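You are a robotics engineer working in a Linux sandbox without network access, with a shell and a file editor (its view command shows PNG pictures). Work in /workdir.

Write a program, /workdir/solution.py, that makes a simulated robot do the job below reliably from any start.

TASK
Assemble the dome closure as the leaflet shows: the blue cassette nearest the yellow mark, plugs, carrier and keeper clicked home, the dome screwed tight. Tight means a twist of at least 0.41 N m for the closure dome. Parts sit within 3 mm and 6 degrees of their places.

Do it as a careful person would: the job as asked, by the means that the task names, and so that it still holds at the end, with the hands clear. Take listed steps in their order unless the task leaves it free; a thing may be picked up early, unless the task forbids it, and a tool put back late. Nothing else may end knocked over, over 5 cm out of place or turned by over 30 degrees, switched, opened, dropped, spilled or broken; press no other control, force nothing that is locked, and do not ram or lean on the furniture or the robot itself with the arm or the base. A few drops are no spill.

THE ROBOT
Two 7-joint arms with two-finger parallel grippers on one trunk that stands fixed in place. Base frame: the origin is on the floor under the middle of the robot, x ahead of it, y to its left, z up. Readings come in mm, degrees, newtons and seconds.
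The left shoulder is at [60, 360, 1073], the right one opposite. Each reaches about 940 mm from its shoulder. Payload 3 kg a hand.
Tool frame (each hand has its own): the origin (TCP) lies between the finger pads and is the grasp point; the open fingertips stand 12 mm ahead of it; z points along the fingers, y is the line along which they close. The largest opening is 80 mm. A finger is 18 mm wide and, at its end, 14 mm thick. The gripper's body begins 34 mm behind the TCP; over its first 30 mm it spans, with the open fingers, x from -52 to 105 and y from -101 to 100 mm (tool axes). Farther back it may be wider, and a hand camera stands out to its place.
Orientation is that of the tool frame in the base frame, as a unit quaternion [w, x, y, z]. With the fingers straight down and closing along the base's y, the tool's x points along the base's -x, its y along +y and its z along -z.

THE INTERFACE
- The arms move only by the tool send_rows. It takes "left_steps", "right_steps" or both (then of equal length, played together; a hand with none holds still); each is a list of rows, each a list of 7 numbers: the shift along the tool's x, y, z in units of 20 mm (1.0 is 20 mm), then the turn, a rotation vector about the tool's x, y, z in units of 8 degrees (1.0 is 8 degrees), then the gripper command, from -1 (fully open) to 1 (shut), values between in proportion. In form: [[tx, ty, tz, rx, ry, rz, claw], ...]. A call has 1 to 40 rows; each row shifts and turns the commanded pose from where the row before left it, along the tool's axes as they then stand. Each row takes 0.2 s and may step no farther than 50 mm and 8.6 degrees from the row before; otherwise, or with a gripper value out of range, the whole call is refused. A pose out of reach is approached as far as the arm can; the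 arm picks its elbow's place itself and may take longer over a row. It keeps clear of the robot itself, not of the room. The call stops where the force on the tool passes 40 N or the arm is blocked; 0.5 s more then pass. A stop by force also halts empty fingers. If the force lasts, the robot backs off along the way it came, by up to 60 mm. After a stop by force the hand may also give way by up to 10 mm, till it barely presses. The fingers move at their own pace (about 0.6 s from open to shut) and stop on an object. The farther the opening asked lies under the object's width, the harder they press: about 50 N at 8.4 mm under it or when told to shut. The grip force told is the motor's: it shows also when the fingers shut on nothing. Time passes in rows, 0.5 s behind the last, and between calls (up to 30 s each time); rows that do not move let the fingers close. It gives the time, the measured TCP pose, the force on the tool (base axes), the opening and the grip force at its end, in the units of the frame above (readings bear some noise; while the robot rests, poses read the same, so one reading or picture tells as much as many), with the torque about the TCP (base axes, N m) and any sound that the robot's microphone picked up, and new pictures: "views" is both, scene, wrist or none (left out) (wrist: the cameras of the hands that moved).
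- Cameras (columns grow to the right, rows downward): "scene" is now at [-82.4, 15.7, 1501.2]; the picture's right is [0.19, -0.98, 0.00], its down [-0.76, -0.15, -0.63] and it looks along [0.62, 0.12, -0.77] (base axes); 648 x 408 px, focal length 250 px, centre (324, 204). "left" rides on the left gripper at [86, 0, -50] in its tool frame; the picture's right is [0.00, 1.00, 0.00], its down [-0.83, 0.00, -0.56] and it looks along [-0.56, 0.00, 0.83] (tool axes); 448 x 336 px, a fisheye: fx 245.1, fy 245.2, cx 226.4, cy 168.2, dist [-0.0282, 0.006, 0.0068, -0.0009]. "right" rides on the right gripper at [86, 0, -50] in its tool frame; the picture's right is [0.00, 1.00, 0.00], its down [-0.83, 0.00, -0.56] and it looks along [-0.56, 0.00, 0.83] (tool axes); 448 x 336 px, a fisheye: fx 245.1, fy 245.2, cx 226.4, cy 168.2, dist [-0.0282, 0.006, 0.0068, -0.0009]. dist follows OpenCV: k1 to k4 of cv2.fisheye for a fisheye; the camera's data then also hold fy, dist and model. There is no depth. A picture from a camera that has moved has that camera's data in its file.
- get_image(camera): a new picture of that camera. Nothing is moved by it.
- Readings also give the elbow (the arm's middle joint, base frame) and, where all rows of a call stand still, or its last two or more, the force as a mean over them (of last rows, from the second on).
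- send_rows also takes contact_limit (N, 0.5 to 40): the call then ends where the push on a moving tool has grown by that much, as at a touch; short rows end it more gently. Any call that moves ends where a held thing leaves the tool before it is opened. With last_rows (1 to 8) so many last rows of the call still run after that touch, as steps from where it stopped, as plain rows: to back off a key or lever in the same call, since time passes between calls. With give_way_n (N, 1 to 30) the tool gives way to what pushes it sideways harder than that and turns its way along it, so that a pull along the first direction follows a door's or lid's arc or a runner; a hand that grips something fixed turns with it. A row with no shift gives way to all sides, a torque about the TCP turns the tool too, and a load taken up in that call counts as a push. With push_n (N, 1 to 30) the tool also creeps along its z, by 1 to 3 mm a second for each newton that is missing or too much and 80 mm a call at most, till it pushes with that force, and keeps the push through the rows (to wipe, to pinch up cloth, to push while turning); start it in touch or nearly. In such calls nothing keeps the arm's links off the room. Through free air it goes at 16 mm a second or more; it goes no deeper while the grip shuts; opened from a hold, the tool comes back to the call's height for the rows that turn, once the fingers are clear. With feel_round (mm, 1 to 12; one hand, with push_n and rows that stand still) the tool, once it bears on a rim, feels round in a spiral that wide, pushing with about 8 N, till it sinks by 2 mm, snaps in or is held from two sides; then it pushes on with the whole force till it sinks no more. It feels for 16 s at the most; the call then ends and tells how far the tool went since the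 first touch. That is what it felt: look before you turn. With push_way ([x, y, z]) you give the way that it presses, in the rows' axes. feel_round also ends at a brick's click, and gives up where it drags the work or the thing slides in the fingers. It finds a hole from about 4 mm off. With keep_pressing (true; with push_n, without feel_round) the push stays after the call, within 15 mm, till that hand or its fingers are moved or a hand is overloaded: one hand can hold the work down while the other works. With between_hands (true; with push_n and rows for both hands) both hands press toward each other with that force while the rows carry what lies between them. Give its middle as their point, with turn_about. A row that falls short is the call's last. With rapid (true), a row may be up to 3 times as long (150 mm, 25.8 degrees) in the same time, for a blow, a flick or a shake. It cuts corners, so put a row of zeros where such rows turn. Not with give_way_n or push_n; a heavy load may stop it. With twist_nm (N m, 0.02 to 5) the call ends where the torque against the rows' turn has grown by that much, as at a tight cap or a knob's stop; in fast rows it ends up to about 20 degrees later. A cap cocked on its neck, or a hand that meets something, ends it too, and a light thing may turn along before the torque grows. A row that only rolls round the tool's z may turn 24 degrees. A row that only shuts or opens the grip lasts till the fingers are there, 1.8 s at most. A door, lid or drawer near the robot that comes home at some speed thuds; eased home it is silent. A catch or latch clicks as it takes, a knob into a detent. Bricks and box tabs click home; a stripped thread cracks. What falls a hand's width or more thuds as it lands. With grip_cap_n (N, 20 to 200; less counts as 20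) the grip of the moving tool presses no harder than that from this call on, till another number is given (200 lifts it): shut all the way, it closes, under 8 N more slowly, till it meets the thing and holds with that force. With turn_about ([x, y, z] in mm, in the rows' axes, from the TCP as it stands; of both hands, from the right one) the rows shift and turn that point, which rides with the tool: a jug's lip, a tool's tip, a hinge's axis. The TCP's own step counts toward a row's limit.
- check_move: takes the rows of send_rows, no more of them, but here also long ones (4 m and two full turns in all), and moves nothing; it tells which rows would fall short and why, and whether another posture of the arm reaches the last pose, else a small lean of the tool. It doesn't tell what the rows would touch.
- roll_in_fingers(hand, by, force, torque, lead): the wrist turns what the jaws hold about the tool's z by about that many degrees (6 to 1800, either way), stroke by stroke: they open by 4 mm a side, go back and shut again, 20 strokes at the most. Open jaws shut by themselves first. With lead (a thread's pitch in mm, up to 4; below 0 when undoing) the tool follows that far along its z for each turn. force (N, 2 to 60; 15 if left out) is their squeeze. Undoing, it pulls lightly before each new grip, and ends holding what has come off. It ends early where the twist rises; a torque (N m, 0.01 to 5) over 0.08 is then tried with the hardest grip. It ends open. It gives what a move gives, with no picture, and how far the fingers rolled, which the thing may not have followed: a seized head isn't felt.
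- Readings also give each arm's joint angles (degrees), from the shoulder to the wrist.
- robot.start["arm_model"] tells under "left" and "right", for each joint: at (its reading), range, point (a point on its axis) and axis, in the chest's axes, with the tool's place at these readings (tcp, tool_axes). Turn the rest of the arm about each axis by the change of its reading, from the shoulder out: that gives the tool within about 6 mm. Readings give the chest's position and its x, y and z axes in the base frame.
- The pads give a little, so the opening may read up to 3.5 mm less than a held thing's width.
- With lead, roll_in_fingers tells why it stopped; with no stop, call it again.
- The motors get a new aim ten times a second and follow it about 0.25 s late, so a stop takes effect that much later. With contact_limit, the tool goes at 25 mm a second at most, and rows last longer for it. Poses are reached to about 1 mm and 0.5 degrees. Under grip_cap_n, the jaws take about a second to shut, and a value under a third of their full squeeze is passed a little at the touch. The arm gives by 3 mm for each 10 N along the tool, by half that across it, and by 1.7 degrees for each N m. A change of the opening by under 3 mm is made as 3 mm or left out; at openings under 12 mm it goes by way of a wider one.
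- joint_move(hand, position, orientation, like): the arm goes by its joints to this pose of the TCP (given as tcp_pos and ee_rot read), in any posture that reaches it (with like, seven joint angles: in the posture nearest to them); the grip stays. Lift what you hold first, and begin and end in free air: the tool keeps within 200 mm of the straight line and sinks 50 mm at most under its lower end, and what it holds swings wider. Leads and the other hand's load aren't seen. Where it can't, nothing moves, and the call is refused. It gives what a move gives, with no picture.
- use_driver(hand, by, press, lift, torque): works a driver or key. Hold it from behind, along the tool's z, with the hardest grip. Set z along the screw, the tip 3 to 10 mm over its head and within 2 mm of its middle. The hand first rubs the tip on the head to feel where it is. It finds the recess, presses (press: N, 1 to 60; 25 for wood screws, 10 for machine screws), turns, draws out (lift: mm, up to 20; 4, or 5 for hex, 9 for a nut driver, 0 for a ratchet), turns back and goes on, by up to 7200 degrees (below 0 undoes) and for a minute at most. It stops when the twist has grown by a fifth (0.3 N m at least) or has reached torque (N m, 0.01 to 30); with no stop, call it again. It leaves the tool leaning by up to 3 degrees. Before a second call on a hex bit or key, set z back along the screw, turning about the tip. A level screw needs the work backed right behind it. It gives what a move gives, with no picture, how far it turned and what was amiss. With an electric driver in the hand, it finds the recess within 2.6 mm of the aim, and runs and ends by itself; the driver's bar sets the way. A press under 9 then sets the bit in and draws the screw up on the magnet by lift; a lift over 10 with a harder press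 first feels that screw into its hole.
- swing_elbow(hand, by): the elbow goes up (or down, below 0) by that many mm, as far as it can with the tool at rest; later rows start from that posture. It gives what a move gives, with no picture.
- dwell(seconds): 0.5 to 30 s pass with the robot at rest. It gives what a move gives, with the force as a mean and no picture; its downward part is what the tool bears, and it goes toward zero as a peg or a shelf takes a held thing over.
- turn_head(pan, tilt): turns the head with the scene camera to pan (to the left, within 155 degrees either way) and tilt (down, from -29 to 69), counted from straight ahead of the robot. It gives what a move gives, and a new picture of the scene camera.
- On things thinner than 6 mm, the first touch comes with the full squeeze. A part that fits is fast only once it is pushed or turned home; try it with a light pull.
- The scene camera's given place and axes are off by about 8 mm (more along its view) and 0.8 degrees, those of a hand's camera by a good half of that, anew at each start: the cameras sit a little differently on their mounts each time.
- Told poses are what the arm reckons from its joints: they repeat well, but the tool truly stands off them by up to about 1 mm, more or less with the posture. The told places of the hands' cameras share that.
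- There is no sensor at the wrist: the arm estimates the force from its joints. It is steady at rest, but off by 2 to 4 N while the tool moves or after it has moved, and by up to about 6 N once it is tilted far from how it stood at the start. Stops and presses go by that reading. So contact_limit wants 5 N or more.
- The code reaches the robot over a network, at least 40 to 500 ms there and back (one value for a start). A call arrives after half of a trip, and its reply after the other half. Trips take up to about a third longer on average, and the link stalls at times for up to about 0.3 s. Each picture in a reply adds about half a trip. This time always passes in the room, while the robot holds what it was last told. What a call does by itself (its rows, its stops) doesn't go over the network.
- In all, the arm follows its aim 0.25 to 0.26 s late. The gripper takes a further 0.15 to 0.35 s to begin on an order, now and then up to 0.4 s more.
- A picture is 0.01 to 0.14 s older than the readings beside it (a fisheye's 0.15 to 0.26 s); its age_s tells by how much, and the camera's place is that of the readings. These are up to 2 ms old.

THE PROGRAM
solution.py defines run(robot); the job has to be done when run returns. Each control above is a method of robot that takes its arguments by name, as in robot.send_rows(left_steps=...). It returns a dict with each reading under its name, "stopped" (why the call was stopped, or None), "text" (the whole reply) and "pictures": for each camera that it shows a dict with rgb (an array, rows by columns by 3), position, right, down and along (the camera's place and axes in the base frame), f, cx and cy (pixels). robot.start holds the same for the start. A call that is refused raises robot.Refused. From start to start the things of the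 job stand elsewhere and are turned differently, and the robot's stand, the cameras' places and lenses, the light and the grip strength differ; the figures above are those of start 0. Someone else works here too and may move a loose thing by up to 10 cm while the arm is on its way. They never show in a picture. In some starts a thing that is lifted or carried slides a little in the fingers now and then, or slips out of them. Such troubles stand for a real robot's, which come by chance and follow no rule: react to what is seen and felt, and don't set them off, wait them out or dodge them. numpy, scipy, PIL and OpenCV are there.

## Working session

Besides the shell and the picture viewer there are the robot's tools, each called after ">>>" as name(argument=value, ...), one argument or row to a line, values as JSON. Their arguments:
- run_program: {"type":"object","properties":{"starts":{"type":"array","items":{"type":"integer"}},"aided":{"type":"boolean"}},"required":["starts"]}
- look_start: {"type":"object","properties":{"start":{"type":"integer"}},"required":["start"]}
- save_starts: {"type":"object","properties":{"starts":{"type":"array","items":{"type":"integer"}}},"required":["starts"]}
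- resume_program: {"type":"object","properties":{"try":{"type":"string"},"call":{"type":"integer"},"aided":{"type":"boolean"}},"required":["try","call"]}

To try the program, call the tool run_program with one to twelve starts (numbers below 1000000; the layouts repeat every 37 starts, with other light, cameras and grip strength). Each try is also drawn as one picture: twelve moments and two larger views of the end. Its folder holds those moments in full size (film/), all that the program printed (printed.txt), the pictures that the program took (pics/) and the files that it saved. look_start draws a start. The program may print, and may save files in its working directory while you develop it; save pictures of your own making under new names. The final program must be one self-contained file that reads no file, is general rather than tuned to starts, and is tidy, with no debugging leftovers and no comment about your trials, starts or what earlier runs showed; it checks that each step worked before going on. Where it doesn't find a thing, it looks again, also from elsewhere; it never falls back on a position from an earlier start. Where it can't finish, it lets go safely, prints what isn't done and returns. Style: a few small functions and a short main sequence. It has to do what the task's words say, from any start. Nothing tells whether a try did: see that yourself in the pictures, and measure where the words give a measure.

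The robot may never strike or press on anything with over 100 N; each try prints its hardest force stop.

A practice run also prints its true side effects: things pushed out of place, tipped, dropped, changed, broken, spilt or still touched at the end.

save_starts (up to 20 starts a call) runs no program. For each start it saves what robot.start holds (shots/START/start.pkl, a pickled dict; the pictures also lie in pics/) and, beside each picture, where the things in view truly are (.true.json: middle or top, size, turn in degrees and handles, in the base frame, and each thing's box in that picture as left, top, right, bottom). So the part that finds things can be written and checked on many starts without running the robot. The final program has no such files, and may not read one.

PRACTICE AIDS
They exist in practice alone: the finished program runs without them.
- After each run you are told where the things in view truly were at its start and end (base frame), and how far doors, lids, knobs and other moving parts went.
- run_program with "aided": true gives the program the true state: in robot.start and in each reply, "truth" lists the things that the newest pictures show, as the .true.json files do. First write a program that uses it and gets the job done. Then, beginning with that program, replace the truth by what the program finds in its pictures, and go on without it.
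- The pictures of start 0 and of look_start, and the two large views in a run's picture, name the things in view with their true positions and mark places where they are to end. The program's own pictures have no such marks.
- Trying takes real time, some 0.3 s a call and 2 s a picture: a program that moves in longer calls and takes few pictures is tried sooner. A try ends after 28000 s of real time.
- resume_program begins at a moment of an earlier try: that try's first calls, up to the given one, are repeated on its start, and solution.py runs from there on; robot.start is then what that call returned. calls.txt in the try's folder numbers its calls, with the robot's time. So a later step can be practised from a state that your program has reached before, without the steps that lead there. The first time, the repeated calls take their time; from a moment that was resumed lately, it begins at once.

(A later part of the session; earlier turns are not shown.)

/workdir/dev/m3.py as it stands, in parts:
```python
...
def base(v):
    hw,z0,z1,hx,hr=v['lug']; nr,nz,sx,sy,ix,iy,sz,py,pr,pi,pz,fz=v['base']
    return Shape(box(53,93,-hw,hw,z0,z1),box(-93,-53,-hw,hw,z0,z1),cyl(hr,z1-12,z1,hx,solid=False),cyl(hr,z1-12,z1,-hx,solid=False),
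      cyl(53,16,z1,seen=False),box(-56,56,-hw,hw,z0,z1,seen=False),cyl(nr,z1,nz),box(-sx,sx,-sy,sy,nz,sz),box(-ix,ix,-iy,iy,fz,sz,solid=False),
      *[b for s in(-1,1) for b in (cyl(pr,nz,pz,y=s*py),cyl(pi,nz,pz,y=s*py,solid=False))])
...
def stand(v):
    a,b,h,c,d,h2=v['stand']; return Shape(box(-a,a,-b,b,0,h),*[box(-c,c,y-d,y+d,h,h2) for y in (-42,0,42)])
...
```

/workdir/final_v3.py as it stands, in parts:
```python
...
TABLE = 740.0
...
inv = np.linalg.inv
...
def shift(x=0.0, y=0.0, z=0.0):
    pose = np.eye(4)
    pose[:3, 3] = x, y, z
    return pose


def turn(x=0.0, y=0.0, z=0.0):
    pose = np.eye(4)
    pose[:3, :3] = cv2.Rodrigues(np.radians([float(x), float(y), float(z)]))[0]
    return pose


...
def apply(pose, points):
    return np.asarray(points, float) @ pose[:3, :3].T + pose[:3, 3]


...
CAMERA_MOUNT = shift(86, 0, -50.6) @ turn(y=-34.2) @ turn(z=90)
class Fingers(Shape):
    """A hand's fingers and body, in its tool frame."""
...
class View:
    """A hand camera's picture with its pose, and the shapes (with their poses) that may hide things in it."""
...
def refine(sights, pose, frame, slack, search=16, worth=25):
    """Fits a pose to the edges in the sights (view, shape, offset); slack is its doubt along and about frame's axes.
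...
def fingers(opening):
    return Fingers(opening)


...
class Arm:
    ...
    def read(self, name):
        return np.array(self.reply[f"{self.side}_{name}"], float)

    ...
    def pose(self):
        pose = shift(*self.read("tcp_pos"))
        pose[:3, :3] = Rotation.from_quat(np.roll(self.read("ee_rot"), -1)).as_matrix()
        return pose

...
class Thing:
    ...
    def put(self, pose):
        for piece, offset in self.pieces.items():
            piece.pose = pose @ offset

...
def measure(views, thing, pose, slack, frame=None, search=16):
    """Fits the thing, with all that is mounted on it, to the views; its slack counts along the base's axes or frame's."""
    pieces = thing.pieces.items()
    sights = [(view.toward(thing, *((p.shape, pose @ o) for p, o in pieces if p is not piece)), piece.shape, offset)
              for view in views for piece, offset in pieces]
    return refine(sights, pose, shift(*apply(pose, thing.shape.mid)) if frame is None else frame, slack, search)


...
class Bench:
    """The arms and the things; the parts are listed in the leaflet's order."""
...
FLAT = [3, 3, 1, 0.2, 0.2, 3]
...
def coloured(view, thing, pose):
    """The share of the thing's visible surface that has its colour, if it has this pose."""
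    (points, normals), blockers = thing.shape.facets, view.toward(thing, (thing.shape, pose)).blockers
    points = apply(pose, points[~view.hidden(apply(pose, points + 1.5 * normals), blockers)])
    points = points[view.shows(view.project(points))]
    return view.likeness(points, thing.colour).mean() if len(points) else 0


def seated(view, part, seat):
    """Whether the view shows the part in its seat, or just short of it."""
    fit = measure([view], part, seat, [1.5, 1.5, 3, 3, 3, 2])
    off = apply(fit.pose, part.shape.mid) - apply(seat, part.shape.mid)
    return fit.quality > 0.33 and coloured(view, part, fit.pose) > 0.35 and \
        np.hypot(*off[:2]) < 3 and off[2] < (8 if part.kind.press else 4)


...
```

>>> run_program(
  starts=[1044,1045,1046,1047,1048,1049,1050,1051,1052,1053,1054,1055],
)

```text
start 1044: the program ran to its end; ended at 941 s after 554 calls; force stops 0; side effects: none; picture: runs/063_start1044/film.png
truly, at the start (base frame, mm): closure base middle [696.0, -9.0, 766.0], turned 138.0 degrees; blue splice cassette middle [568.0, 316.0, 788.0], turned -66.0 degrees; orange splice cassette middle [606.0, 333.0, 788.0], turned -66.0 degrees; green splice cassette middle [529.0, 299.0, 788.0], turned -66.0 degrees; sealing ring middle [754.0, 247.0, 744.0], turned -52.0 degrees; port plug middle [519.0, 135.0, 748.0], turned 45.0 degrees; port plug middle [538.0, -14.0, 748.0], turned -131.0 degrees; cassette carrier middle [644.0, 178.0, 755.0], turned -117.0 degrees; cassette keeper middle [808.0, -133.0, 747.0], turned 53.0 degrees; closure dome middle [894.0, 76.0, 787.0], turned -10.0 degrees; slotted stand middle [568.0, 316.0, 753.0], turned -66.0 degrees
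truly, at the end (base frame, mm): closure base middle [696.0, -9.0, 766.0], turned 137.0 degrees; sealing ring middle [695.0, -9.0, 768.0], turned -120.0 degrees; closure dome middle [696.0, -9.0, 844.0], turned 112.0 degrees
The closure is assembled and its dome is tight.

start 1045: the program ran to its end; ended at 942 s after 588 calls; force stops 0; side effects: none; picture: runs/063_start1045/film.png
truly, at the start (base frame, mm): closure base middle [589.0, 64.0, 766.0], turned 64.0 degrees; blue splice cassette middle [429.0, 176.0, 788.0], turned -47.0 degrees; orange splice cassette middle [460.0, 205.0, 788.0], turned -47.0 degrees; green splice cassette middle [399.0, 147.0, 788.0], turned -47.0 degrees; sealing ring middle [717.0, -196.0, 744.0], turned 67.0 degrees; port plug middle [688.0, -1.0, 748.0], turned -3.0 degrees; port plug middle [459.0, -22.0, 748.0], turned -94.0 degrees; cassette carrier middle [533.0, 341.0, 755.0], turned -30.0 degrees; cassette keeper middle [769.0, -79.0, 747.0], turned -104.0 degrees; closure dome middle [907.0, -4.0, 787.0], turned 45.0 degrees; leaflet middle [820.0, 346.0, 873.0], turned -35.0 degrees; slotted stand middle [429.0, 176.0, 753.0], turned -47.0 degrees
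truly, at the end (base frame, mm): closure base middle [591.0, 63.0, 766.0], turned 63.0 degrees; sealing ring middle [590.0, 63.0, 768.0], turned 71.0 degrees; closure dome middle [591.0, 63.0, 844.0], turned 69.0 degrees
carrier: the carrier isn't where it was; trying again
The closure is assembled and its dome is tight.

start 1046: the program ran to its end; ended at 1080 s after 631 calls; force stops 0; side effects: none; picture: runs/063_start1046/film.png
truly, at the start (base frame, mm): closure base middle [589.0, 157.0, 766.0], turned 29.0 degrees; blue splice cassette middle [529.0, 331.0, 788.0], turned -59.0 degrees; orange splice cassette middle [565.0, 353.0, 788.0], turned -59.0 degrees; green splice cassette middle [493.0, 309.0, 788.0], turned -59.0 degrees; sealing ring middle [782.0, -104.0, 744.0], turned 156.0 degrees; port plug middle [640.0, 316.0, 748.0], turned -45.0 degrees; port plug middle [743.0, 199.0, 748.0], turned -119.0 degrees; cassette carrier middle [735.0, 314.0, 755.0], turned 162.0 degrees; cassette keeper middle [665.0, 2.0, 747.0], turned 67.0 degrees; closure dome middle [856.0, 103.0, 787.0], turned -94.0 degrees; slotted stand middle [529.0, 331.0, 753.0], turned -59.0 degrees
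truly, at the end (base frame, mm): closure base middle [588.0, 157.0, 766.0], turned 27.0 degrees; sealing ring middle [589.0, 156.0, 768.0], turned 84.0 degrees; closure dome middle [588.0, 157.0, 844.0], turned 108.0 degrees
The closure is assembled and its dome is tight.

start 1047: the program ran to its end; ended at 1027 s after 585 calls; force stops 0; side effects: none; picture: runs/063_start1047/film.png
truly, at the start (base frame, mm): closure base middle [676.0, 60.0, 766.0], turned -44.0 degrees; blue splice cassette middle [459.0, 166.0, 788.0], turned -34.0 degrees; orange splice cassette middle [483.0, 201.0, 788.0], turned -34.0 degrees; green splice cassette middle [435.0, 132.0, 788.0], turned -34.0 degrees; sealing ring middle [652.0, -188.0, 744.0], turned 125.0 degrees; port plug middle [671.0, 234.0, 748.0], turned -125.0 degrees; port plug middle [656.0, -68.0, 748.0], turned 45.0 degrees; cassette carrier middle [510.0, -25.0, 755.0], turned 100.0 degrees; cassette keeper middle [571.0, -115.0, 747.0], turned 42.0 degrees; closure dome middle [898.0, -59.0, 787.0], turned -101.0 degrees; leaflet middle [825.0, 344.0, 873.0], turned -49.0 degrees; slotted stand middle [459.0, 166.0, 753.0], turned -34.0 degrees
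truly, at the end (base frame, mm): closure base middle [676.0, 61.0, 766.0], turned -45.0 degrees; sealing ring middle [676.0, 61.0, 768.0], turned -168.0 degrees; closure dome middle [676.0, 61.0, 844.0], turned 42.0 degrees
The closure is assembled and its dome is tight.

start 1048: the program ran to its end; ended at 1020 s after 556 calls; force stops 0; side effects: none; picture: runs/063_start1048/film.png
truly, at the start (base frame, mm): closure base middle [677.0, -1.0, 766.0], turned -136.0 degrees; blue splice cassette middle [559.0, 199.0, 788.0], turned -83.0 degrees; orange splice cassette middle [601.0, 204.0, 788.0], turned -83.0 degrees; green splice cassette middle [517.0, 195.0, 788.0], turned -83.0 degrees; sealing ring middle [566.0, -158.0, 744.0], turned 17.0 degrees; port plug middle [668.0, 133.0, 748.0], turned -59.0 degrees; port plug middle [460.0, 86.0, 748.0], turned 81.0 degrees; cassette carrier middle [755.0, 134.0, 755.0], turned 107.0 degrees; cassette keeper middle [513.0, 8.0, 747.0], turned -105.0 degrees; closure dome middle [791.0, -232.0, 787.0], turned 117.0 degrees; leaflet middle [826.0, 296.0, 873.0], turned -43.0 degrees; slotted stand middle [559.0, 199.0, 753.0], turned -83.0 degrees
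truly, at the end (base frame, mm): closure base middle [680.0, -2.0, 766.0], turned -135.0 degrees; sealing ring middle [681.0, -2.0, 768.0], turned 31.0 degrees; closure dome middle [680.0, -2.0, 844.0], turned -72.0 degrees
The closure is assembled and its dome is tight.

start 1049: the program ran to its end; ended at 928 s after 536 calls; force stops 0; side effects: none; picture: runs/063_start1049/film.png
truly, at the start (base frame, mm): closure base middle [568.0, 50.0, 766.0], turned -27.0 degrees; blue splice cassette middle [447.0, 183.0, 788.0], turned -38.0 degrees; orange splice cassette middle [473.0, 216.0, 788.0], turned -38.0 degrees; green splice cassette middle [421.0, 150.0, 788.0], turned -38.0 degrees; sealing ring middle [700.0, -81.0, 744.0], turned -30.0 degrees; port plug middle [621.0, 215.0, 748.0], turned 21.0 degrees; port plug middle [591.0, -159.0, 748.0], turned -151.0 degrees; cassette carrier middle [515.0, 359.0, 755.0], turned 147.0 degrees; cassette keeper middle [326.0, 101.0, 747.0], turned 155.0 degrees; closure dome middle [839.0, -1.0, 787.0], turned -134.0 degrees; slotted stand middle [447.0, 183.0, 753.0], turned -38.0 degrees; leaflet middle [766.0, 382.0, 873.0], turned -53.0 degrees
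truly, at the end (base frame, mm): closure base middle [530.0, -18.0, 766.0], turned -1.0 degrees; sealing ring middle [530.0, -18.0, 768.0], turned 74.0 degrees; closure dome middle [530.0, -18.0, 844.0], turned -71.0 degrees
The closure is assembled and its dome is tight.

start 1050: the program ran to its end; ended at 1101 s after 606 calls; force stops 0; side effects: none; picture: runs/063_start1050/film.png
truly, at the start (base frame, mm): closure base middle [708.0, 138.0, 766.0], turned 164.0 degrees; blue splice cassette middle [569.0, 254.0, 788.0], turned -60.0 degrees; orange splice cassette middle [605.0, 275.0, 788.0], turned -60.0 degrees; green splice cassette middle [532.0, 233.0, 788.0], turned -60.0 degrees; sealing ring middle [709.0, -142.0, 744.0], turned -151.0 degrees; port plug middle [510.0, 140.0, 748.0], turned -19.0 degrees; port plug middle [642.0, -25.0, 748.0], turned 26.0 degrees; cassette carrier middle [561.0, 56.0, 755.0], turned -19.0 degrees; cassette keeper middle [609.0, -92.0, 747.0], turned 37.0 degrees; closure dome middle [876.0, -19.0, 787.0], turned -165.0 degrees; slotted stand middle [569.0, 254.0, 753.0], turned -60.0 degrees
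truly, at the end (base frame, mm): closure base middle [568.0, -3.0, 766.0], turned 180.0 degrees; sealing ring middle [568.0, -3.0, 768.0], turned -55.0 degrees; closure dome middle [568.0, -3.0, 844.0], turned -99.0 degrees
carrier: the carrier has slipped out of the fingers; trying again
The closure is assembled and its dome is tight.

start 1051: the program ran to its end; ended at 1175 s after 614 calls; force stops 2, the hardest at 42 N; side effects: none; picture: runs/063_start1051/film.png
truly, at the start (base frame, mm): closure base middle [763.0, 75.0, 766.0], turned 141.0 degrees; blue splice cassette middle [625.0, 196.0, 788.0], turned -57.0 degrees; orange splice cassette middle [660.0, 219.0, 788.0], turned -57.0 degrees; green splice cassette middle [590.0, 173.0, 788.0], turned -57.0 degrees; sealing ring middle [827.0, -245.0, 744.0], turned -40.0 degrees; port plug middle [476.0, -74.0, 748.0], turned -38.0 degrees; port plug middle [563.0, -127.0, 748.0], turned 72.0 degrees; cassette carrier middle [449.0, 114.0, 755.0], turned 129.0 degrees; cassette keeper middle [735.0, -125.0, 747.0], turned 114.0 degrees; closure dome middle [923.0, -81.0, 787.0], turned 73.0 degrees; slotted stand middle [625.0, 196.0, 753.0], turned -57.0 degrees
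truly, at the end (base frame, mm): closure base middle [508.0, 1.0, 766.0], turned 179.0 degrees; sealing ring middle [508.0, 1.0, 768.0], turned 52.0 degrees; closure dome middle [508.0, 1.0, 844.0], turned -57.0 degrees
carrier: the carrier has slipped out of the fingers; trying again
The closure is assembled and its dome is tight.

start 1052: the program ran to its end; ended at 4408 s after 2507 calls; force stops 1, the hardest at 42 N; side effects: none; picture: runs/063_start1052/film.png
truly, at the start (base frame, mm): closure base middle [542.0, 72.0, 766.0], turned -171.0 degrees; blue splice cassette middle [545.0, 219.0, 788.0], turned -71.0 degrees; orange splice cassette middle [585.0, 233.0, 788.0], turned -71.0 degrees; green splice cassette middle [505.0, 205.0, 788.0], turned -71.0 degrees; sealing ring middle [369.0, -199.0, 744.0], turned 35.0 degrees; port plug middle [395.0, 240.0, 748.0], turned 172.0 degrees; port plug middle [464.0, -52.0, 748.0], turned 168.0 degrees; cassette carrier middle [376.0, 172.0, 755.0], turned -65.0 degrees; cassette keeper middle [392.0, -52.0, 747.0], turned 142.0 degrees; closure dome middle [577.0, -169.0, 787.0], turned -4.0 degrees; slotted stand middle [545.0, 219.0, 753.0], turned -71.0 degrees; leaflet middle [800.0, 29.0, 873.0], turned -91.0 degrees
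truly, at the end (base frame, mm): closure base middle [543.0, 72.0, 766.0], turned -171.0 degrees; sealing ring middle [543.0, 72.0, 768.0], turned -77.0 degrees; closure dome middle [543.0, 72.0, 844.0], turned -46.0 degrees
first plug: the first plug has slipped out of the fingers; trying again
blue cassette: the blue cassette isn't where it was; trying again
blue cassette: the blue cassette isn't held as it should be; trying again
blue cassette: the blue cassette isn't held as it should be; trying again
blue cassette: the blue cassette isn't held as it should be; trying again
blue cassette: the blue cassette isn't held as it should be; trying again
blue cassette: the blue cassette isn't held as it should be; trying again
The closure is assembled and its dome is tight.

start 1053: the program ran to its end; ended at 881 s after 522 calls; force stops 0; side effects: none; picture: runs/063_start1053/film.png
truly, at the start (base frame, mm): closure base middle [648.0, 24.0, 766.0], turned -100.0 degrees; blue splice cassette middle [594.0, 209.0, 788.0], turned -58.0 degrees; orange splice cassette middle [630.0, 231.0, 788.0], turned -58.0 degrees; green splice cassette middle [558.0, 186.0, 788.0], turned -58.0 degrees; sealing ring middle [627.0, -267.0, 744.0], turned 139.0 degrees; port plug middle [786.0, -48.0, 748.0], turned 24.0 degrees; port plug middle [768.0, -104.0, 748.0], turned 116.0 degrees; cassette carrier middle [587.0, -132.0, 755.0], turned 68.0 degrees; cassette keeper middle [523.0, 43.0, 747.0], turned 38.0 degrees; closure dome middle [806.0, -209.0, 787.0], turned 176.0 degrees; slotted stand middle [594.0, 209.0, 753.0], turned -58.0 degrees
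truly, at the end (base frame, mm): closure base middle [651.0, 24.0, 766.0], turned -100.0 degrees; sealing ring middle [651.0, 24.0, 768.0], turned 160.0 degrees; closure dome middle [651.0, 24.0, 844.0], turned -65.0 degrees
The closure is assembled and its dome is tight.

start 1054: the program ran to its end; ended at 1095 s after 566 calls; force stops 0; side effects: none; picture: runs/063_start1054/film.png
truly, at the start (base frame, mm): closure base middle [578.0, 95.0, 766.0], turned 162.0 degrees; blue splice cassette middle [589.0, 241.0, 788.0], turned -99.0 degrees; orange splice cassette middle [630.0, 234.0, 788.0], turned -99.0 degrees; green splice cassette middle [547.0, 247.0, 788.0], turned -99.0 degrees; sealing ring middle [545.0, -222.0, 744.0], turned 19.0 degrees; port plug middle [748.0, 170.0, 748.0], turned 31.0 degrees; port plug middle [446.0, 190.0, 748.0], turned -80.0 degrees; cassette carrier middle [732.0, 275.0, 755.0], turned 161.0 degrees; cassette keeper middle [531.0, -33.0, 747.0], turned 70.0 degrees; closure dome middle [744.0, -147.0, 787.0], turned -50.0 degrees; slotted stand middle [589.0, 241.0, 753.0], turned -99.0 degrees
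truly, at the end (base frame, mm): closure base middle [579.0, 97.0, 766.0], turned 162.0 degrees; sealing ring middle [579.0, 97.0, 768.0], turned 180.0 degrees; closure dome middle [579.0, 97.0, 844.0], turned -59.0 degrees
The closure is assembled and its dome is tight.

start 1055: the program ran to its end; ended at 1142 s after 605 calls; force stops 0; side effects: none; picture: runs/063_start1055/film.png
truly, at the start (base frame, mm): closure base middle [543.0, -271.0, 766.0], turned -74.0 degrees; blue splice cassette middle [586.0, -86.0, 788.0], turned -91.0 degrees; orange splice cassette middle [628.0, -87.0, 788.0], turned -91.0 degrees; green splice cassette middle [544.0, -85.0, 788.0], turned -91.0 degrees; sealing ring middle [417.0, -488.0, 744.0], turned 91.0 degrees; port plug middle [286.0, -288.0, 748.0], turned 51.0 degrees; port plug middle [598.0, -413.0, 748.0], turned 95.0 degrees; cassette carrier middle [360.0, -150.0, 755.0], turned -86.0 degrees; cassette keeper middle [304.0, -366.0, 747.0], turned -101.0 degrees; closure dome middle [582.0, -531.0, 787.0], turned 75.0 degrees; slotted stand middle [586.0, -86.0, 753.0], turned -91.0 degrees
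truly, at the end (base frame, mm): closure base middle [539.0, -276.0, 766.0], turned -82.0 degrees; sealing ring middle [539.0, -277.0, 768.0], turned -124.0 degrees; closure dome middle [539.0, -276.0, 844.0], turned -78.0 degrees
The closure is assembled and its dome is tight.
```

```bash
cd /workdir; cmp solution.py final_v3.py && echo same; ls runs/063_start1052 | head; ls runs/063_start1052/pics | wc -l; ls runs/063_start1052/pics | tail -5; cat dev/z10.py; echo ------; cat dev/z19.py
```

```text
same
calls.txt
film
film.png
pics
printed.txt
solution.py
598
966_left.png
976_left.json
976_left.png
983_left.json
983_left.png
import glob,sys,cv2,numpy as np
ims=[]
for d in sorted(glob.glob(f'/workdir/runs/{sys.argv[1]}_*')):
    fs=sorted(f for f in glob.glob(d+'/pics/*.png') if 'scene' not in f); best=None
    for f in fs[-26:]:
        im=cv2.imread(f); h=cv2.cvtColor(im,cv2.COLOR_BGR2HSV); H,S,V=[h[...,i].astype(int) for i in range(3)]
        blue=(abs(H-110)<12)&(S>120)&(V>45); yel=(abs(H-26)<5)&(S>150)&(V>110)
        if blue.sum()<30: continue
        c=np.median(np.argwhere(blue),0); Y=np.argwhere(yel); n=(np.linalg.norm(Y-c,axis=1)<110).sum()
        s=min(n,150)*min(blue.sum(),1200)
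        if not best or s>best[0]: best=(s,f,c,im)
    s,f,c,im=best or (0,fs[-15],np.array([168,224]),cv2.imread(fs[-15])); im=cv2.copyMakeBorder(im,120,120,120,120,cv2.BORDER_CONSTANT); y,x=np.int32(c)+120
    im=cv2.resize(im[y-110:y+110,x-110:x+110][::-1,::-1],(330,330),interpolation=cv2.INTER_CUBIC); im=(255*(im/255.)**0.7).astype(np.uint8)
    cv2.putText(im,d[-4:]+' '+f.split('/')[-1][:3],(4,16),0,.55,(0,0,255),2); ims.append(im)
while len(ims)%4: ims.append(ims[0]*0)
cv2.imwrite('/tmp/sheet.png',np.vstack([np.hstack(ims[i:i+4]) for i in range(0,len(ims),4)]))
------
# last pictures that show the assembly without the dome
import glob,sys,cv2,numpy as np
ims=[]
for d in sorted(glob.glob(f'/workdir/runs/{sys.argv[1]}_*')):
    fs=sorted((f for f in glob.glob(d+'/pics/*.png') if 'scene' not in f),key=lambda f:int(f.split('/')[-1].split('_')[0])); got=[]
    for f in fs[::-1]:
        im=cv2.imread(f); h=cv2.cvtColor(im,cv2.COLOR_BGR2HSV); H,S,V=[h[...,i].astype(int) for i in range(3)]
        red=((H<6)|(H>174))&(S>130)&(V>60); cas=((abs(H-110)<12)|(abs(H-65)<15))&(S>120)&(V>35)
        n,lab,st,ce=cv2.connectedComponentsWithStats(red.astype(np.uint8))
        if n<2 or st[1:,4].max()<60: continue
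        c=ce[1+st[1:,4].argmax()][::-1]; P=np.argwhere(cas); P=P[np.linalg.norm(P-c,axis=1)<70]
        if len(P)<60: continue
        c=(c+P.mean(0))/2; im=cv2.copyMakeBorder(im,120,120,120,120,cv2.BORDER_CONSTANT); y,x=np.int32(c)+120
        im=cv2.resize(im[y-100:y+100,x-100:x+100][::-1,::-1],(250,250),interpolation=cv2.INTER_CUBIC); im=(255*(im/255.)**0.7).astype(np.uint8)
        cv2.putText(im,d[-4:]+' '+f.split('/')[-1][:4],(4,16),0,.55,(0,0,255),2); got.append(im)
        if len(got)==3: break
    ims+=got+[np.zeros((250,250,3),np.uint8)]*(3-len(got))
while len(ims)%6: ims.append(ims[0]*0)
cv2.imwrite('/tmp/sheet.png',np.vstack([np.hstack(ims[i:i+6]) for i in range(0,len(ims),6)]))
```

View /workdir/runs/063_start1052/film.png

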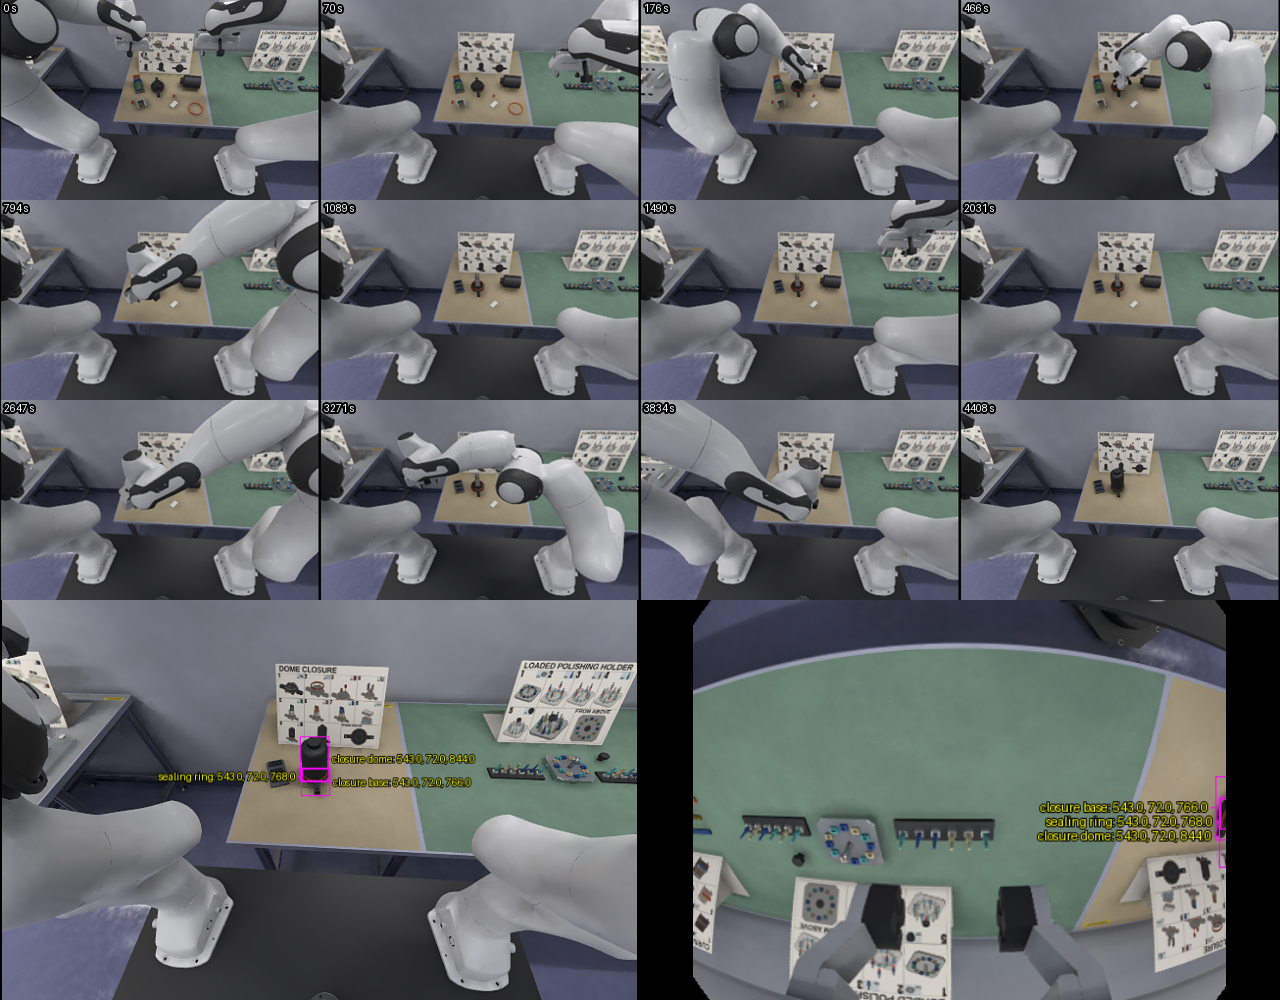

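```bash
cd /workdir; export OMP_NUM_THREADS=1 OPENBLAS_NUM_THREADS=1; python - <<'E'
import glob,json,numpy as np
d='runs/063_start1052'
fs=sorted((f for f in glob.glob(d+'/pics/*.json') if 'scene' not in f and 'true' not in f),key=lambda f:int(f.split('/')[-1].split('_')[0]))
T={int(l.split()[0]):l.split()[1] for l in open(d+'/calls.txt') if l[0].isdigit()}
print(json.load(open(fs[10])))
for f in fs:
    n=int(f.split('/')[-1].split('_')[0]); j=json.load(open(f))
    if 330<n<760 or n>2150: print(f.split('/')[-1][:-5],T.get(n),np.round(j['position']).astype(int),end=' | ')
E
```

```text
{'position': [283.7, -198.8, 1109.8], 'right': [0.006, 1.0, 0.0027], 'down': [0.8219, -0.0064, 0.5695], 'along': [0.5695, -0.0012, -0.8219], 'f': 245.1, 'cx': 226.4, 'cy': 168.2, 'fy': 245.2, 'dist': [-0.0282, 0.006, 0.0068, -0.0009], 'model': 'fisheye', 'age_s': 0.202}
347_left 575.7 [525 185 899] | 361_left 598.6 [330 218 991] | 378_right 622.5 [345 159 888] | 381_right 627.3 [377 174 853] | 384_right 630.4 [376 174 898] | 394_right 646.4 [559 -24 852] | 396_right 652.7 [560 -24 828] | 408_right 669.9 [593 173 990] | 416_right 682.0 [430 179 922] | 419_right 685.8 [430 179 872] | 422_right 690.5 [430 180 917] | 429_right 700.9 [ 558  -14 1004] | 431_right 704.1 [558 -15 980] | 436_right 710.5 [558 -15 979] | 440_right 719.4 [558 -13 979] | 445_right 725.7 [558 -16 968] | 451_right 736.0 [591 173 990] | 468_left 761.9 [497 203 922] | 471_left 766.7 [498 203 872] | 474_left 769.8 [498 202 916] | 480_left 782.4 [ 531  163 1005] | 482_left 785.1 [529 162 980] | 488_left 792.6 [530 162 968] | 493_left 798.8 [500 266 991] | 509_right 840.4 [470 194 922] | 513_right 846.1 [469 194 873] | 516_right 856.8 [469 194 917] | 523_right 867.0 [ 556    2 1005] | 525_right 869.6 [556   2 980] | 530_right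 875.5 [555   3 968] | 535_right 881.4 [542  15 991] | 543_right 906.7 [122  89 990] | 551_right 918.3 [375  89 990] | 557_right 928.2 [375 235 990] | 573_right 962.8 [166 156 990] | 579_right 971.4 [352 136 990] | 585_right 979.5 [479  64 991] | 593_right 992.4 [605 283 990] | 603_right 1005.0 [ 78  19 990] | 613_right 1032.6 [346 -93 991] | 619_right 1040.8 [346  54 990] | 634_left 1063.4 [  39   91 1111] | 651_right 1090.1 [313  86 991] | 657_right 1098.4 [ 378  288 1111] | 673_left 1120.2 [ 284  200 1110] | 679_left 1128.1 [ 614  200 1112] | 692_right 1160.3 [ 285 -199 1110] | 698_right 1168.7 [ 613 -199 1110] | 712_left 1201.2 [464 397 991] | 717_left 1207.4 [374 462 991] | 725_left 1220.8 [500 243 991] | 735_left 1236.6 [573 516 991] | 743_left 1257.9 [454 453 990] | 751_left 1268.8 [580 235 991] | 2151_right 3728.2 [357 -63 990] | 2166_left 3750.1 [ 95 -46 992] | 2176_left 3761.6 [ 298  -80 1110] | 2183_left 3785.4 [344  56 990] | 2197_left 3804.3 [ 284  200 1111] | 2203_left 3813.5 [ 614  200 1112] | 2216_right 3842.1 [ 283 -199 1110] | 2222_right 3849.8 [ 614 -199 1110] | 2236_right 3884.4 [ 225 -154  990] | 2244_right 3897.9 [ 79  81 990] | 2252_right 3908.8 [293 -83 990] | 2259_right 3919.4 [345 117 990] | 2268_right 3932.8 [ 162  -89 1111] | 2276_right 3943.0 [ 346 -130  991] | 2291_left 3962.5 [258  84 991] | 2299_left 3986.8 [ 325  305 1110] | 2305_left 3994.5 [389 176 991] | 2315_left 4009.0 [516 396 991] | 2329_right 4039.8 [224 -38 888] | 2332_right 4045.1 [220 -73 854] | 2335_right 4048.6 [220 -74 898] | 2354_left 4086.0 [480  89 991] | 2361_left 4096.6 [174 -43 990] | 2366_left 4106.5 [ 77 -50 991] | 2375_left 4119.9 [ 260 -155 1111] | 2382_left 4129.4 [202  24 991] | 2388_left 4137.6 [ 82  25 991] | 2398_left 4153.9 [ 327 -115  990] | 2405_left 4163.8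 [296 113 992] | 2412_left 4176.9 [375 111 991] | 2421_left 4193.5 [606 -67 990] | 2428_left 4203.8 [503 185 991] | 2433_left 4211.7 [529 166 972] | 2436_left 4215.8 [527 168 922] | 2439_left 4225.5 [527 168 967] | 2444_left 4233.6 [ 529  173 1003] | 2446_left 4237.0 [529 172 981] | 2451_left 4243.5 [530 163 973] | 2457_left 4252.3 [391  12 992] | 2463_left 4260.6 [356 -23 880] | 2466_left 4266.2 [343 -12 833] | 2469_left 4362.4 [343 -12 878] | 2475_left 4369.5 [481  60 997] | 2477_left 4371.9 [482  62 979] | 2490_left 4387.7 [ 610 -112  990] | 2507_right None [ 580 -129  914] | 2510_right None [ 579 -150  869] | 2513_right None [ 579 -150  914] | 2520_right None [597   8 998] | 2522_right None [597  10 975] | 2527_right None [625 -26 892] | 2536_right None [440  55 891] | 2539_right None [476  63 860] | 2551_left None [ 532  156 1025] | 2572_left None [ 564  156 1018] | 
```

```bash
cd /workdir/dev; python z19.py 063 && cp /tmp/sheet.png /tmp/sheet19.png; python z10.py 063 && cp /tmp/sheet.png /tmp/sheet10.png
```

```text
(no output)
```

```bash
cd /workdir; python - <<'E'
import cv2,numpy as np
d='runs/063_start1052/pics/'
ims=[]
for n in ['488_left','516_right','525_right','530_right','535_right','585_right','2354_left','2428_left','2439_left','2446_left','2451_left','2457_left']:
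    im=cv2.imread(d+n+'.png')[::-1,::-1].copy(); im=(255*(im/255.)**0.7).astype(np.uint8); cv2.putText(im,n,(4,16),0,.55,(0,0,255),2); ims.append(im)
cv2.imwrite('/tmp/a.png',np.vstack([np.hstack(ims[i:i+4]) for i in range(0,12,4)]))
E
sed -n 522,536p runs/063_start1052/calls.txt; tail -3 runs/063_start1052/calls.txt
```

```text
522 865.5 s send_rows
523 867.0 s send_rows
524 868.2 s joint_move
525 869.6 s joint_move
526 870.5 s send_rows
527 871.4 s send_rows
528 872.4 s send_rows
529 873.9 s send_rows
530 875.5 s joint_move
531 877.2 s joint_move
532 878.1 s send_rows
533 879.0 s send_rows
534 879.9 s send_rows
535 881.4 s send_rows
536 883.1 s joint_move
2501 4405.4 s joint_move
2502 4407.1 s joint_move
2503 4408.0 s send_rows
```

View /tmp/a.png

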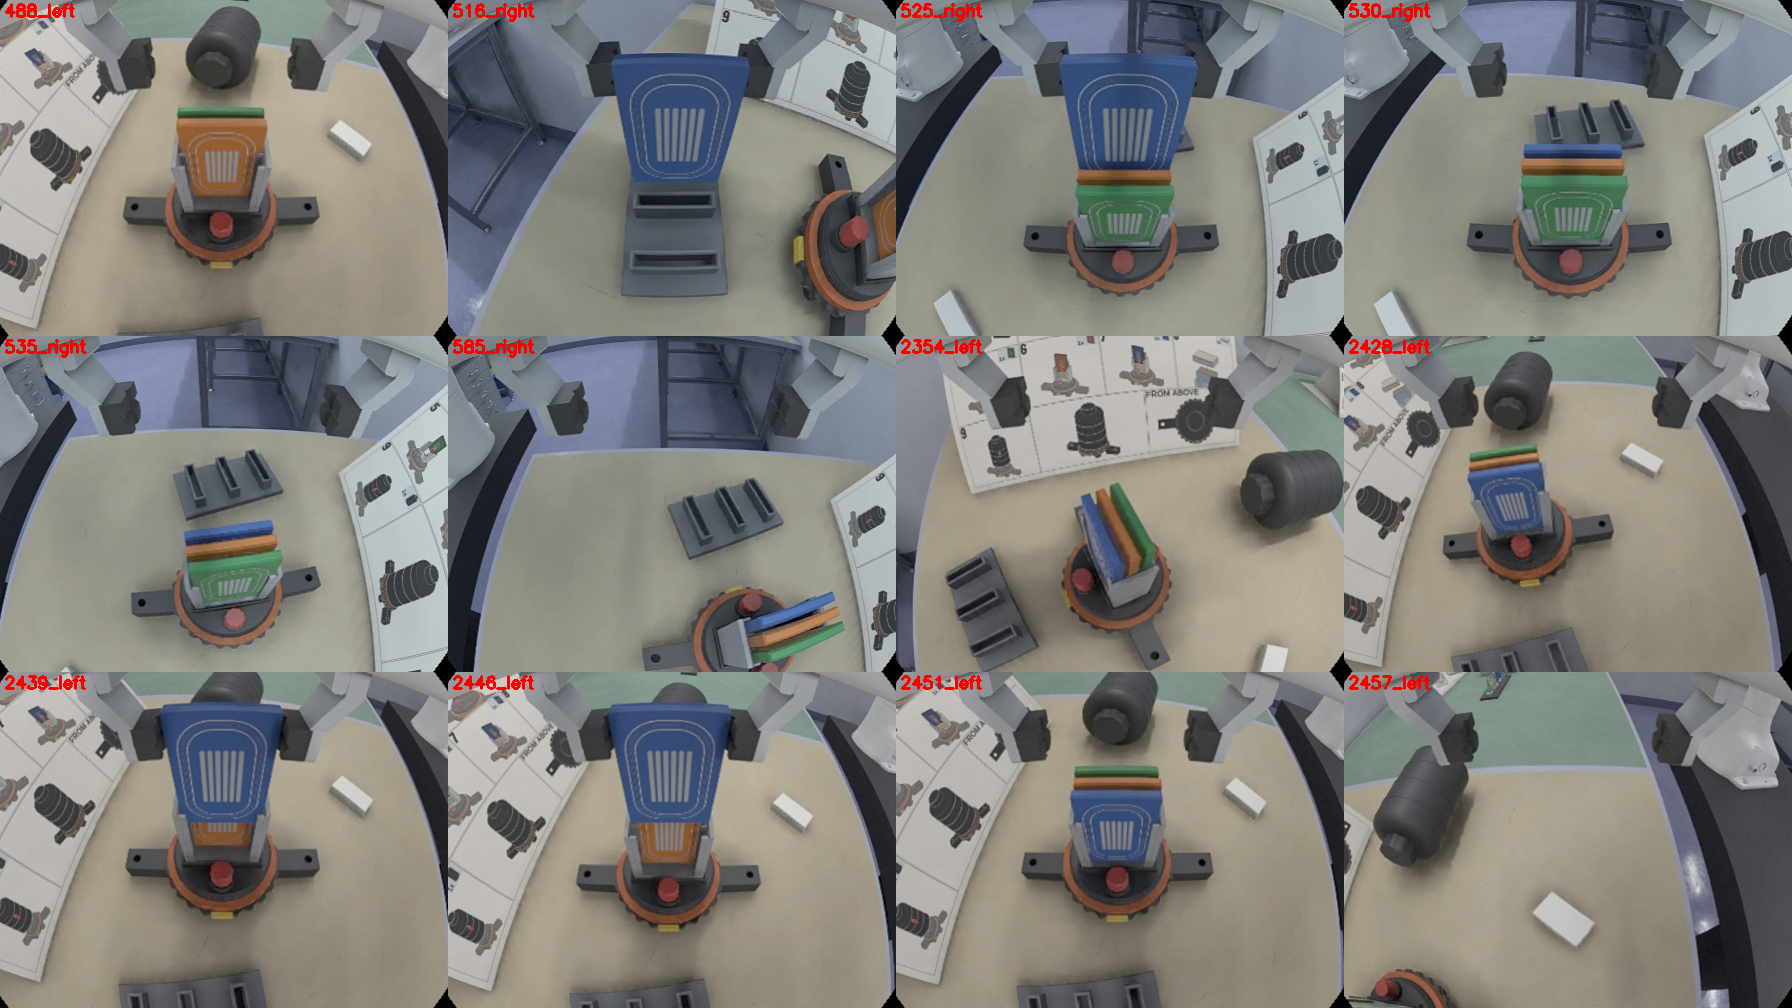

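```bash
cd /workdir/dev; export OMP_NUM_THREADS=1 OPENBLAS_NUM_THREADS=1; cat > off.py <<'E'
# offline views of an unaided run, from its pictures alone
import glob,json,sys,pickle,os
exec(open(os.environ.get('SRC','/workdir/final_v3.py')).read())
np.set_printoptions(precision=2,suppress=True,linewidth=200)
S0=pickle.load(open(sorted(glob.glob('/workdir/shots/*/start.pkl'))[0],'rb'))
class R: Refused=Exception; start=S0
def campose(j):
    p=np.eye(4); p[:3,:3]=Rotation.from_matrix(np.transpose([j['right'],j['down'],j['along']])).as_matrix(); p[:3,3]=j['position']; return p
_b=Bench(R()); TOLD={a.side:inv(a.pose)@campose(S0['pictures'][a.side]) for a in _b.arms}
def pic(f):
    j=json.load(open(f[:-4]+'.json')); j['rgb']=cv2.imread(f)[...,::-1].copy(); return j
def files(d): return sorted((f for f in glob.glob(d+'/pics/*.png') if 'scene' not in f and not f.split('/')[-1].startswith('000')),key=num)
def num(f): return int(f.split('/')[-1].split('_')[0])
def side(f): return 'left' if 'left' in f.split('/')[-1] else 'right'
def mounts(d):
    c='/tmp/m_'+d.split('/')[-1]
    if os.path.exists(c): return pickle.load(open(c,'rb'))
    M={}
    for s in ('left','right'):
        fs=[f for f in files(d) if side(f)==s][:3]
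        sights=[(View(pic(f),CAMERA_MOUNT),Fingers(w),np.eye(4)) for f,w in zip(fs,(20,50,80))]
        starts=(CAMERA_MOUNT@shift(*o)@inv(CAMERA_MOUNT) for o in product((-6,0,6),(-6,0,6),range(-12,13,6)))
        fit=max((refine(sights,st,CAMERA_MOUNT,[4,4,4,.4,.4,.4],worth=500) for st in starts),key=lambda f:f.quality)
        M[s]=inv(fit.pose)@CAMERA_MOUNT; print(d[-4:],s,'mount q',round(fit.quality,2),M[s][:3,3])
    pickle.dump(M,open(c,'wb')); return M
def view(f,M,w=80):
    j=pic(f); tool=campose(j)@inv(TOLD[side(f)]); return View(j,tool@M[side(f)],[(fingers(w),tool)])
def bench_with(pose,upto):
    b=Bench(R()); b.stand.mounted={}
    for p in b.parts[:upto]: b.base.mounted[p]=p.seat
    b.base.put(pose); return b
def terms(v,part,seat):
    fit=measure([v],part,seat,[1.5,1.5,3,3,3,2]); off=apply(fit.pose,part.shape.mid)-apply(seat,part.shape.mid)
    return f"q{fit.quality:.2f} n{fit.count} col{coloured(v,part,fit.pose):.2f} col@seat{coloured(v,part,seat):.2f} off{off} -> {seated(v,part,seat)}"
E
cat > o1.py <<'E'
exec(open('off.py').read())
d='/workdir/runs/063_start1052'; M=mounts(d); F={num(f):f for f in files(d)}
b=bench_with(shift(543,72,TABLE)@turn(z=-171),6)
v=view(F[525],M,48)
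for k in range(2):
    fit=measure([v],b.base,b.base.pose,FLAT); b.base.put(fit.pose)
print(fit.quality,fit.pose[:3,3])
blue=b.cassettes[2]; seat=b.base.pose@blue.seat
for n,w in ((488,60),(530,60),(535,80),(585,80),(2354,80),(2428,80),(2451,60)):
    print(n,terms(view(F[n],M,w),blue,seat))
E
time python o1.py
```

```text
1052 left mount q 0.84 [ 86.64   0.28 -49.15]
1052 right mount q 0.84 [ 81.83   4.45 -49.05]
0.6014325724121923 [545.83  72.8  739.9 ]
488 q0.52 n99 col0.03 col@seat0.03 off[-0.09 -0.56  5.12] -> False
530 q0.96 n26 col0.02 col@seat0.94 off[-0.71 -2.03 -4.71] -> False
535 q0.83 n54 col0.92 col@seat0.92 off[-0.43  0.02 -0.96] -> True
585 q0.89 n74 col0.98 col@seat0.97 off[-0.39  0.04 -0.65] -> True
2354 q0.64 n73 col0.84 col@seat0.83 off[-0.22 -0.12 -0.99] -> True
2428 q0.61 n84 col0.88 col@seat0.87 off[-0.89 -1.1   0.12] -> True
2451 q0.79 n64 col0.89 col@seat0.88 off[-0.56 -0.28 -0.7 ] -> True
real	0m5.369s
user	0m4.849s
sys	0m0.383s
```

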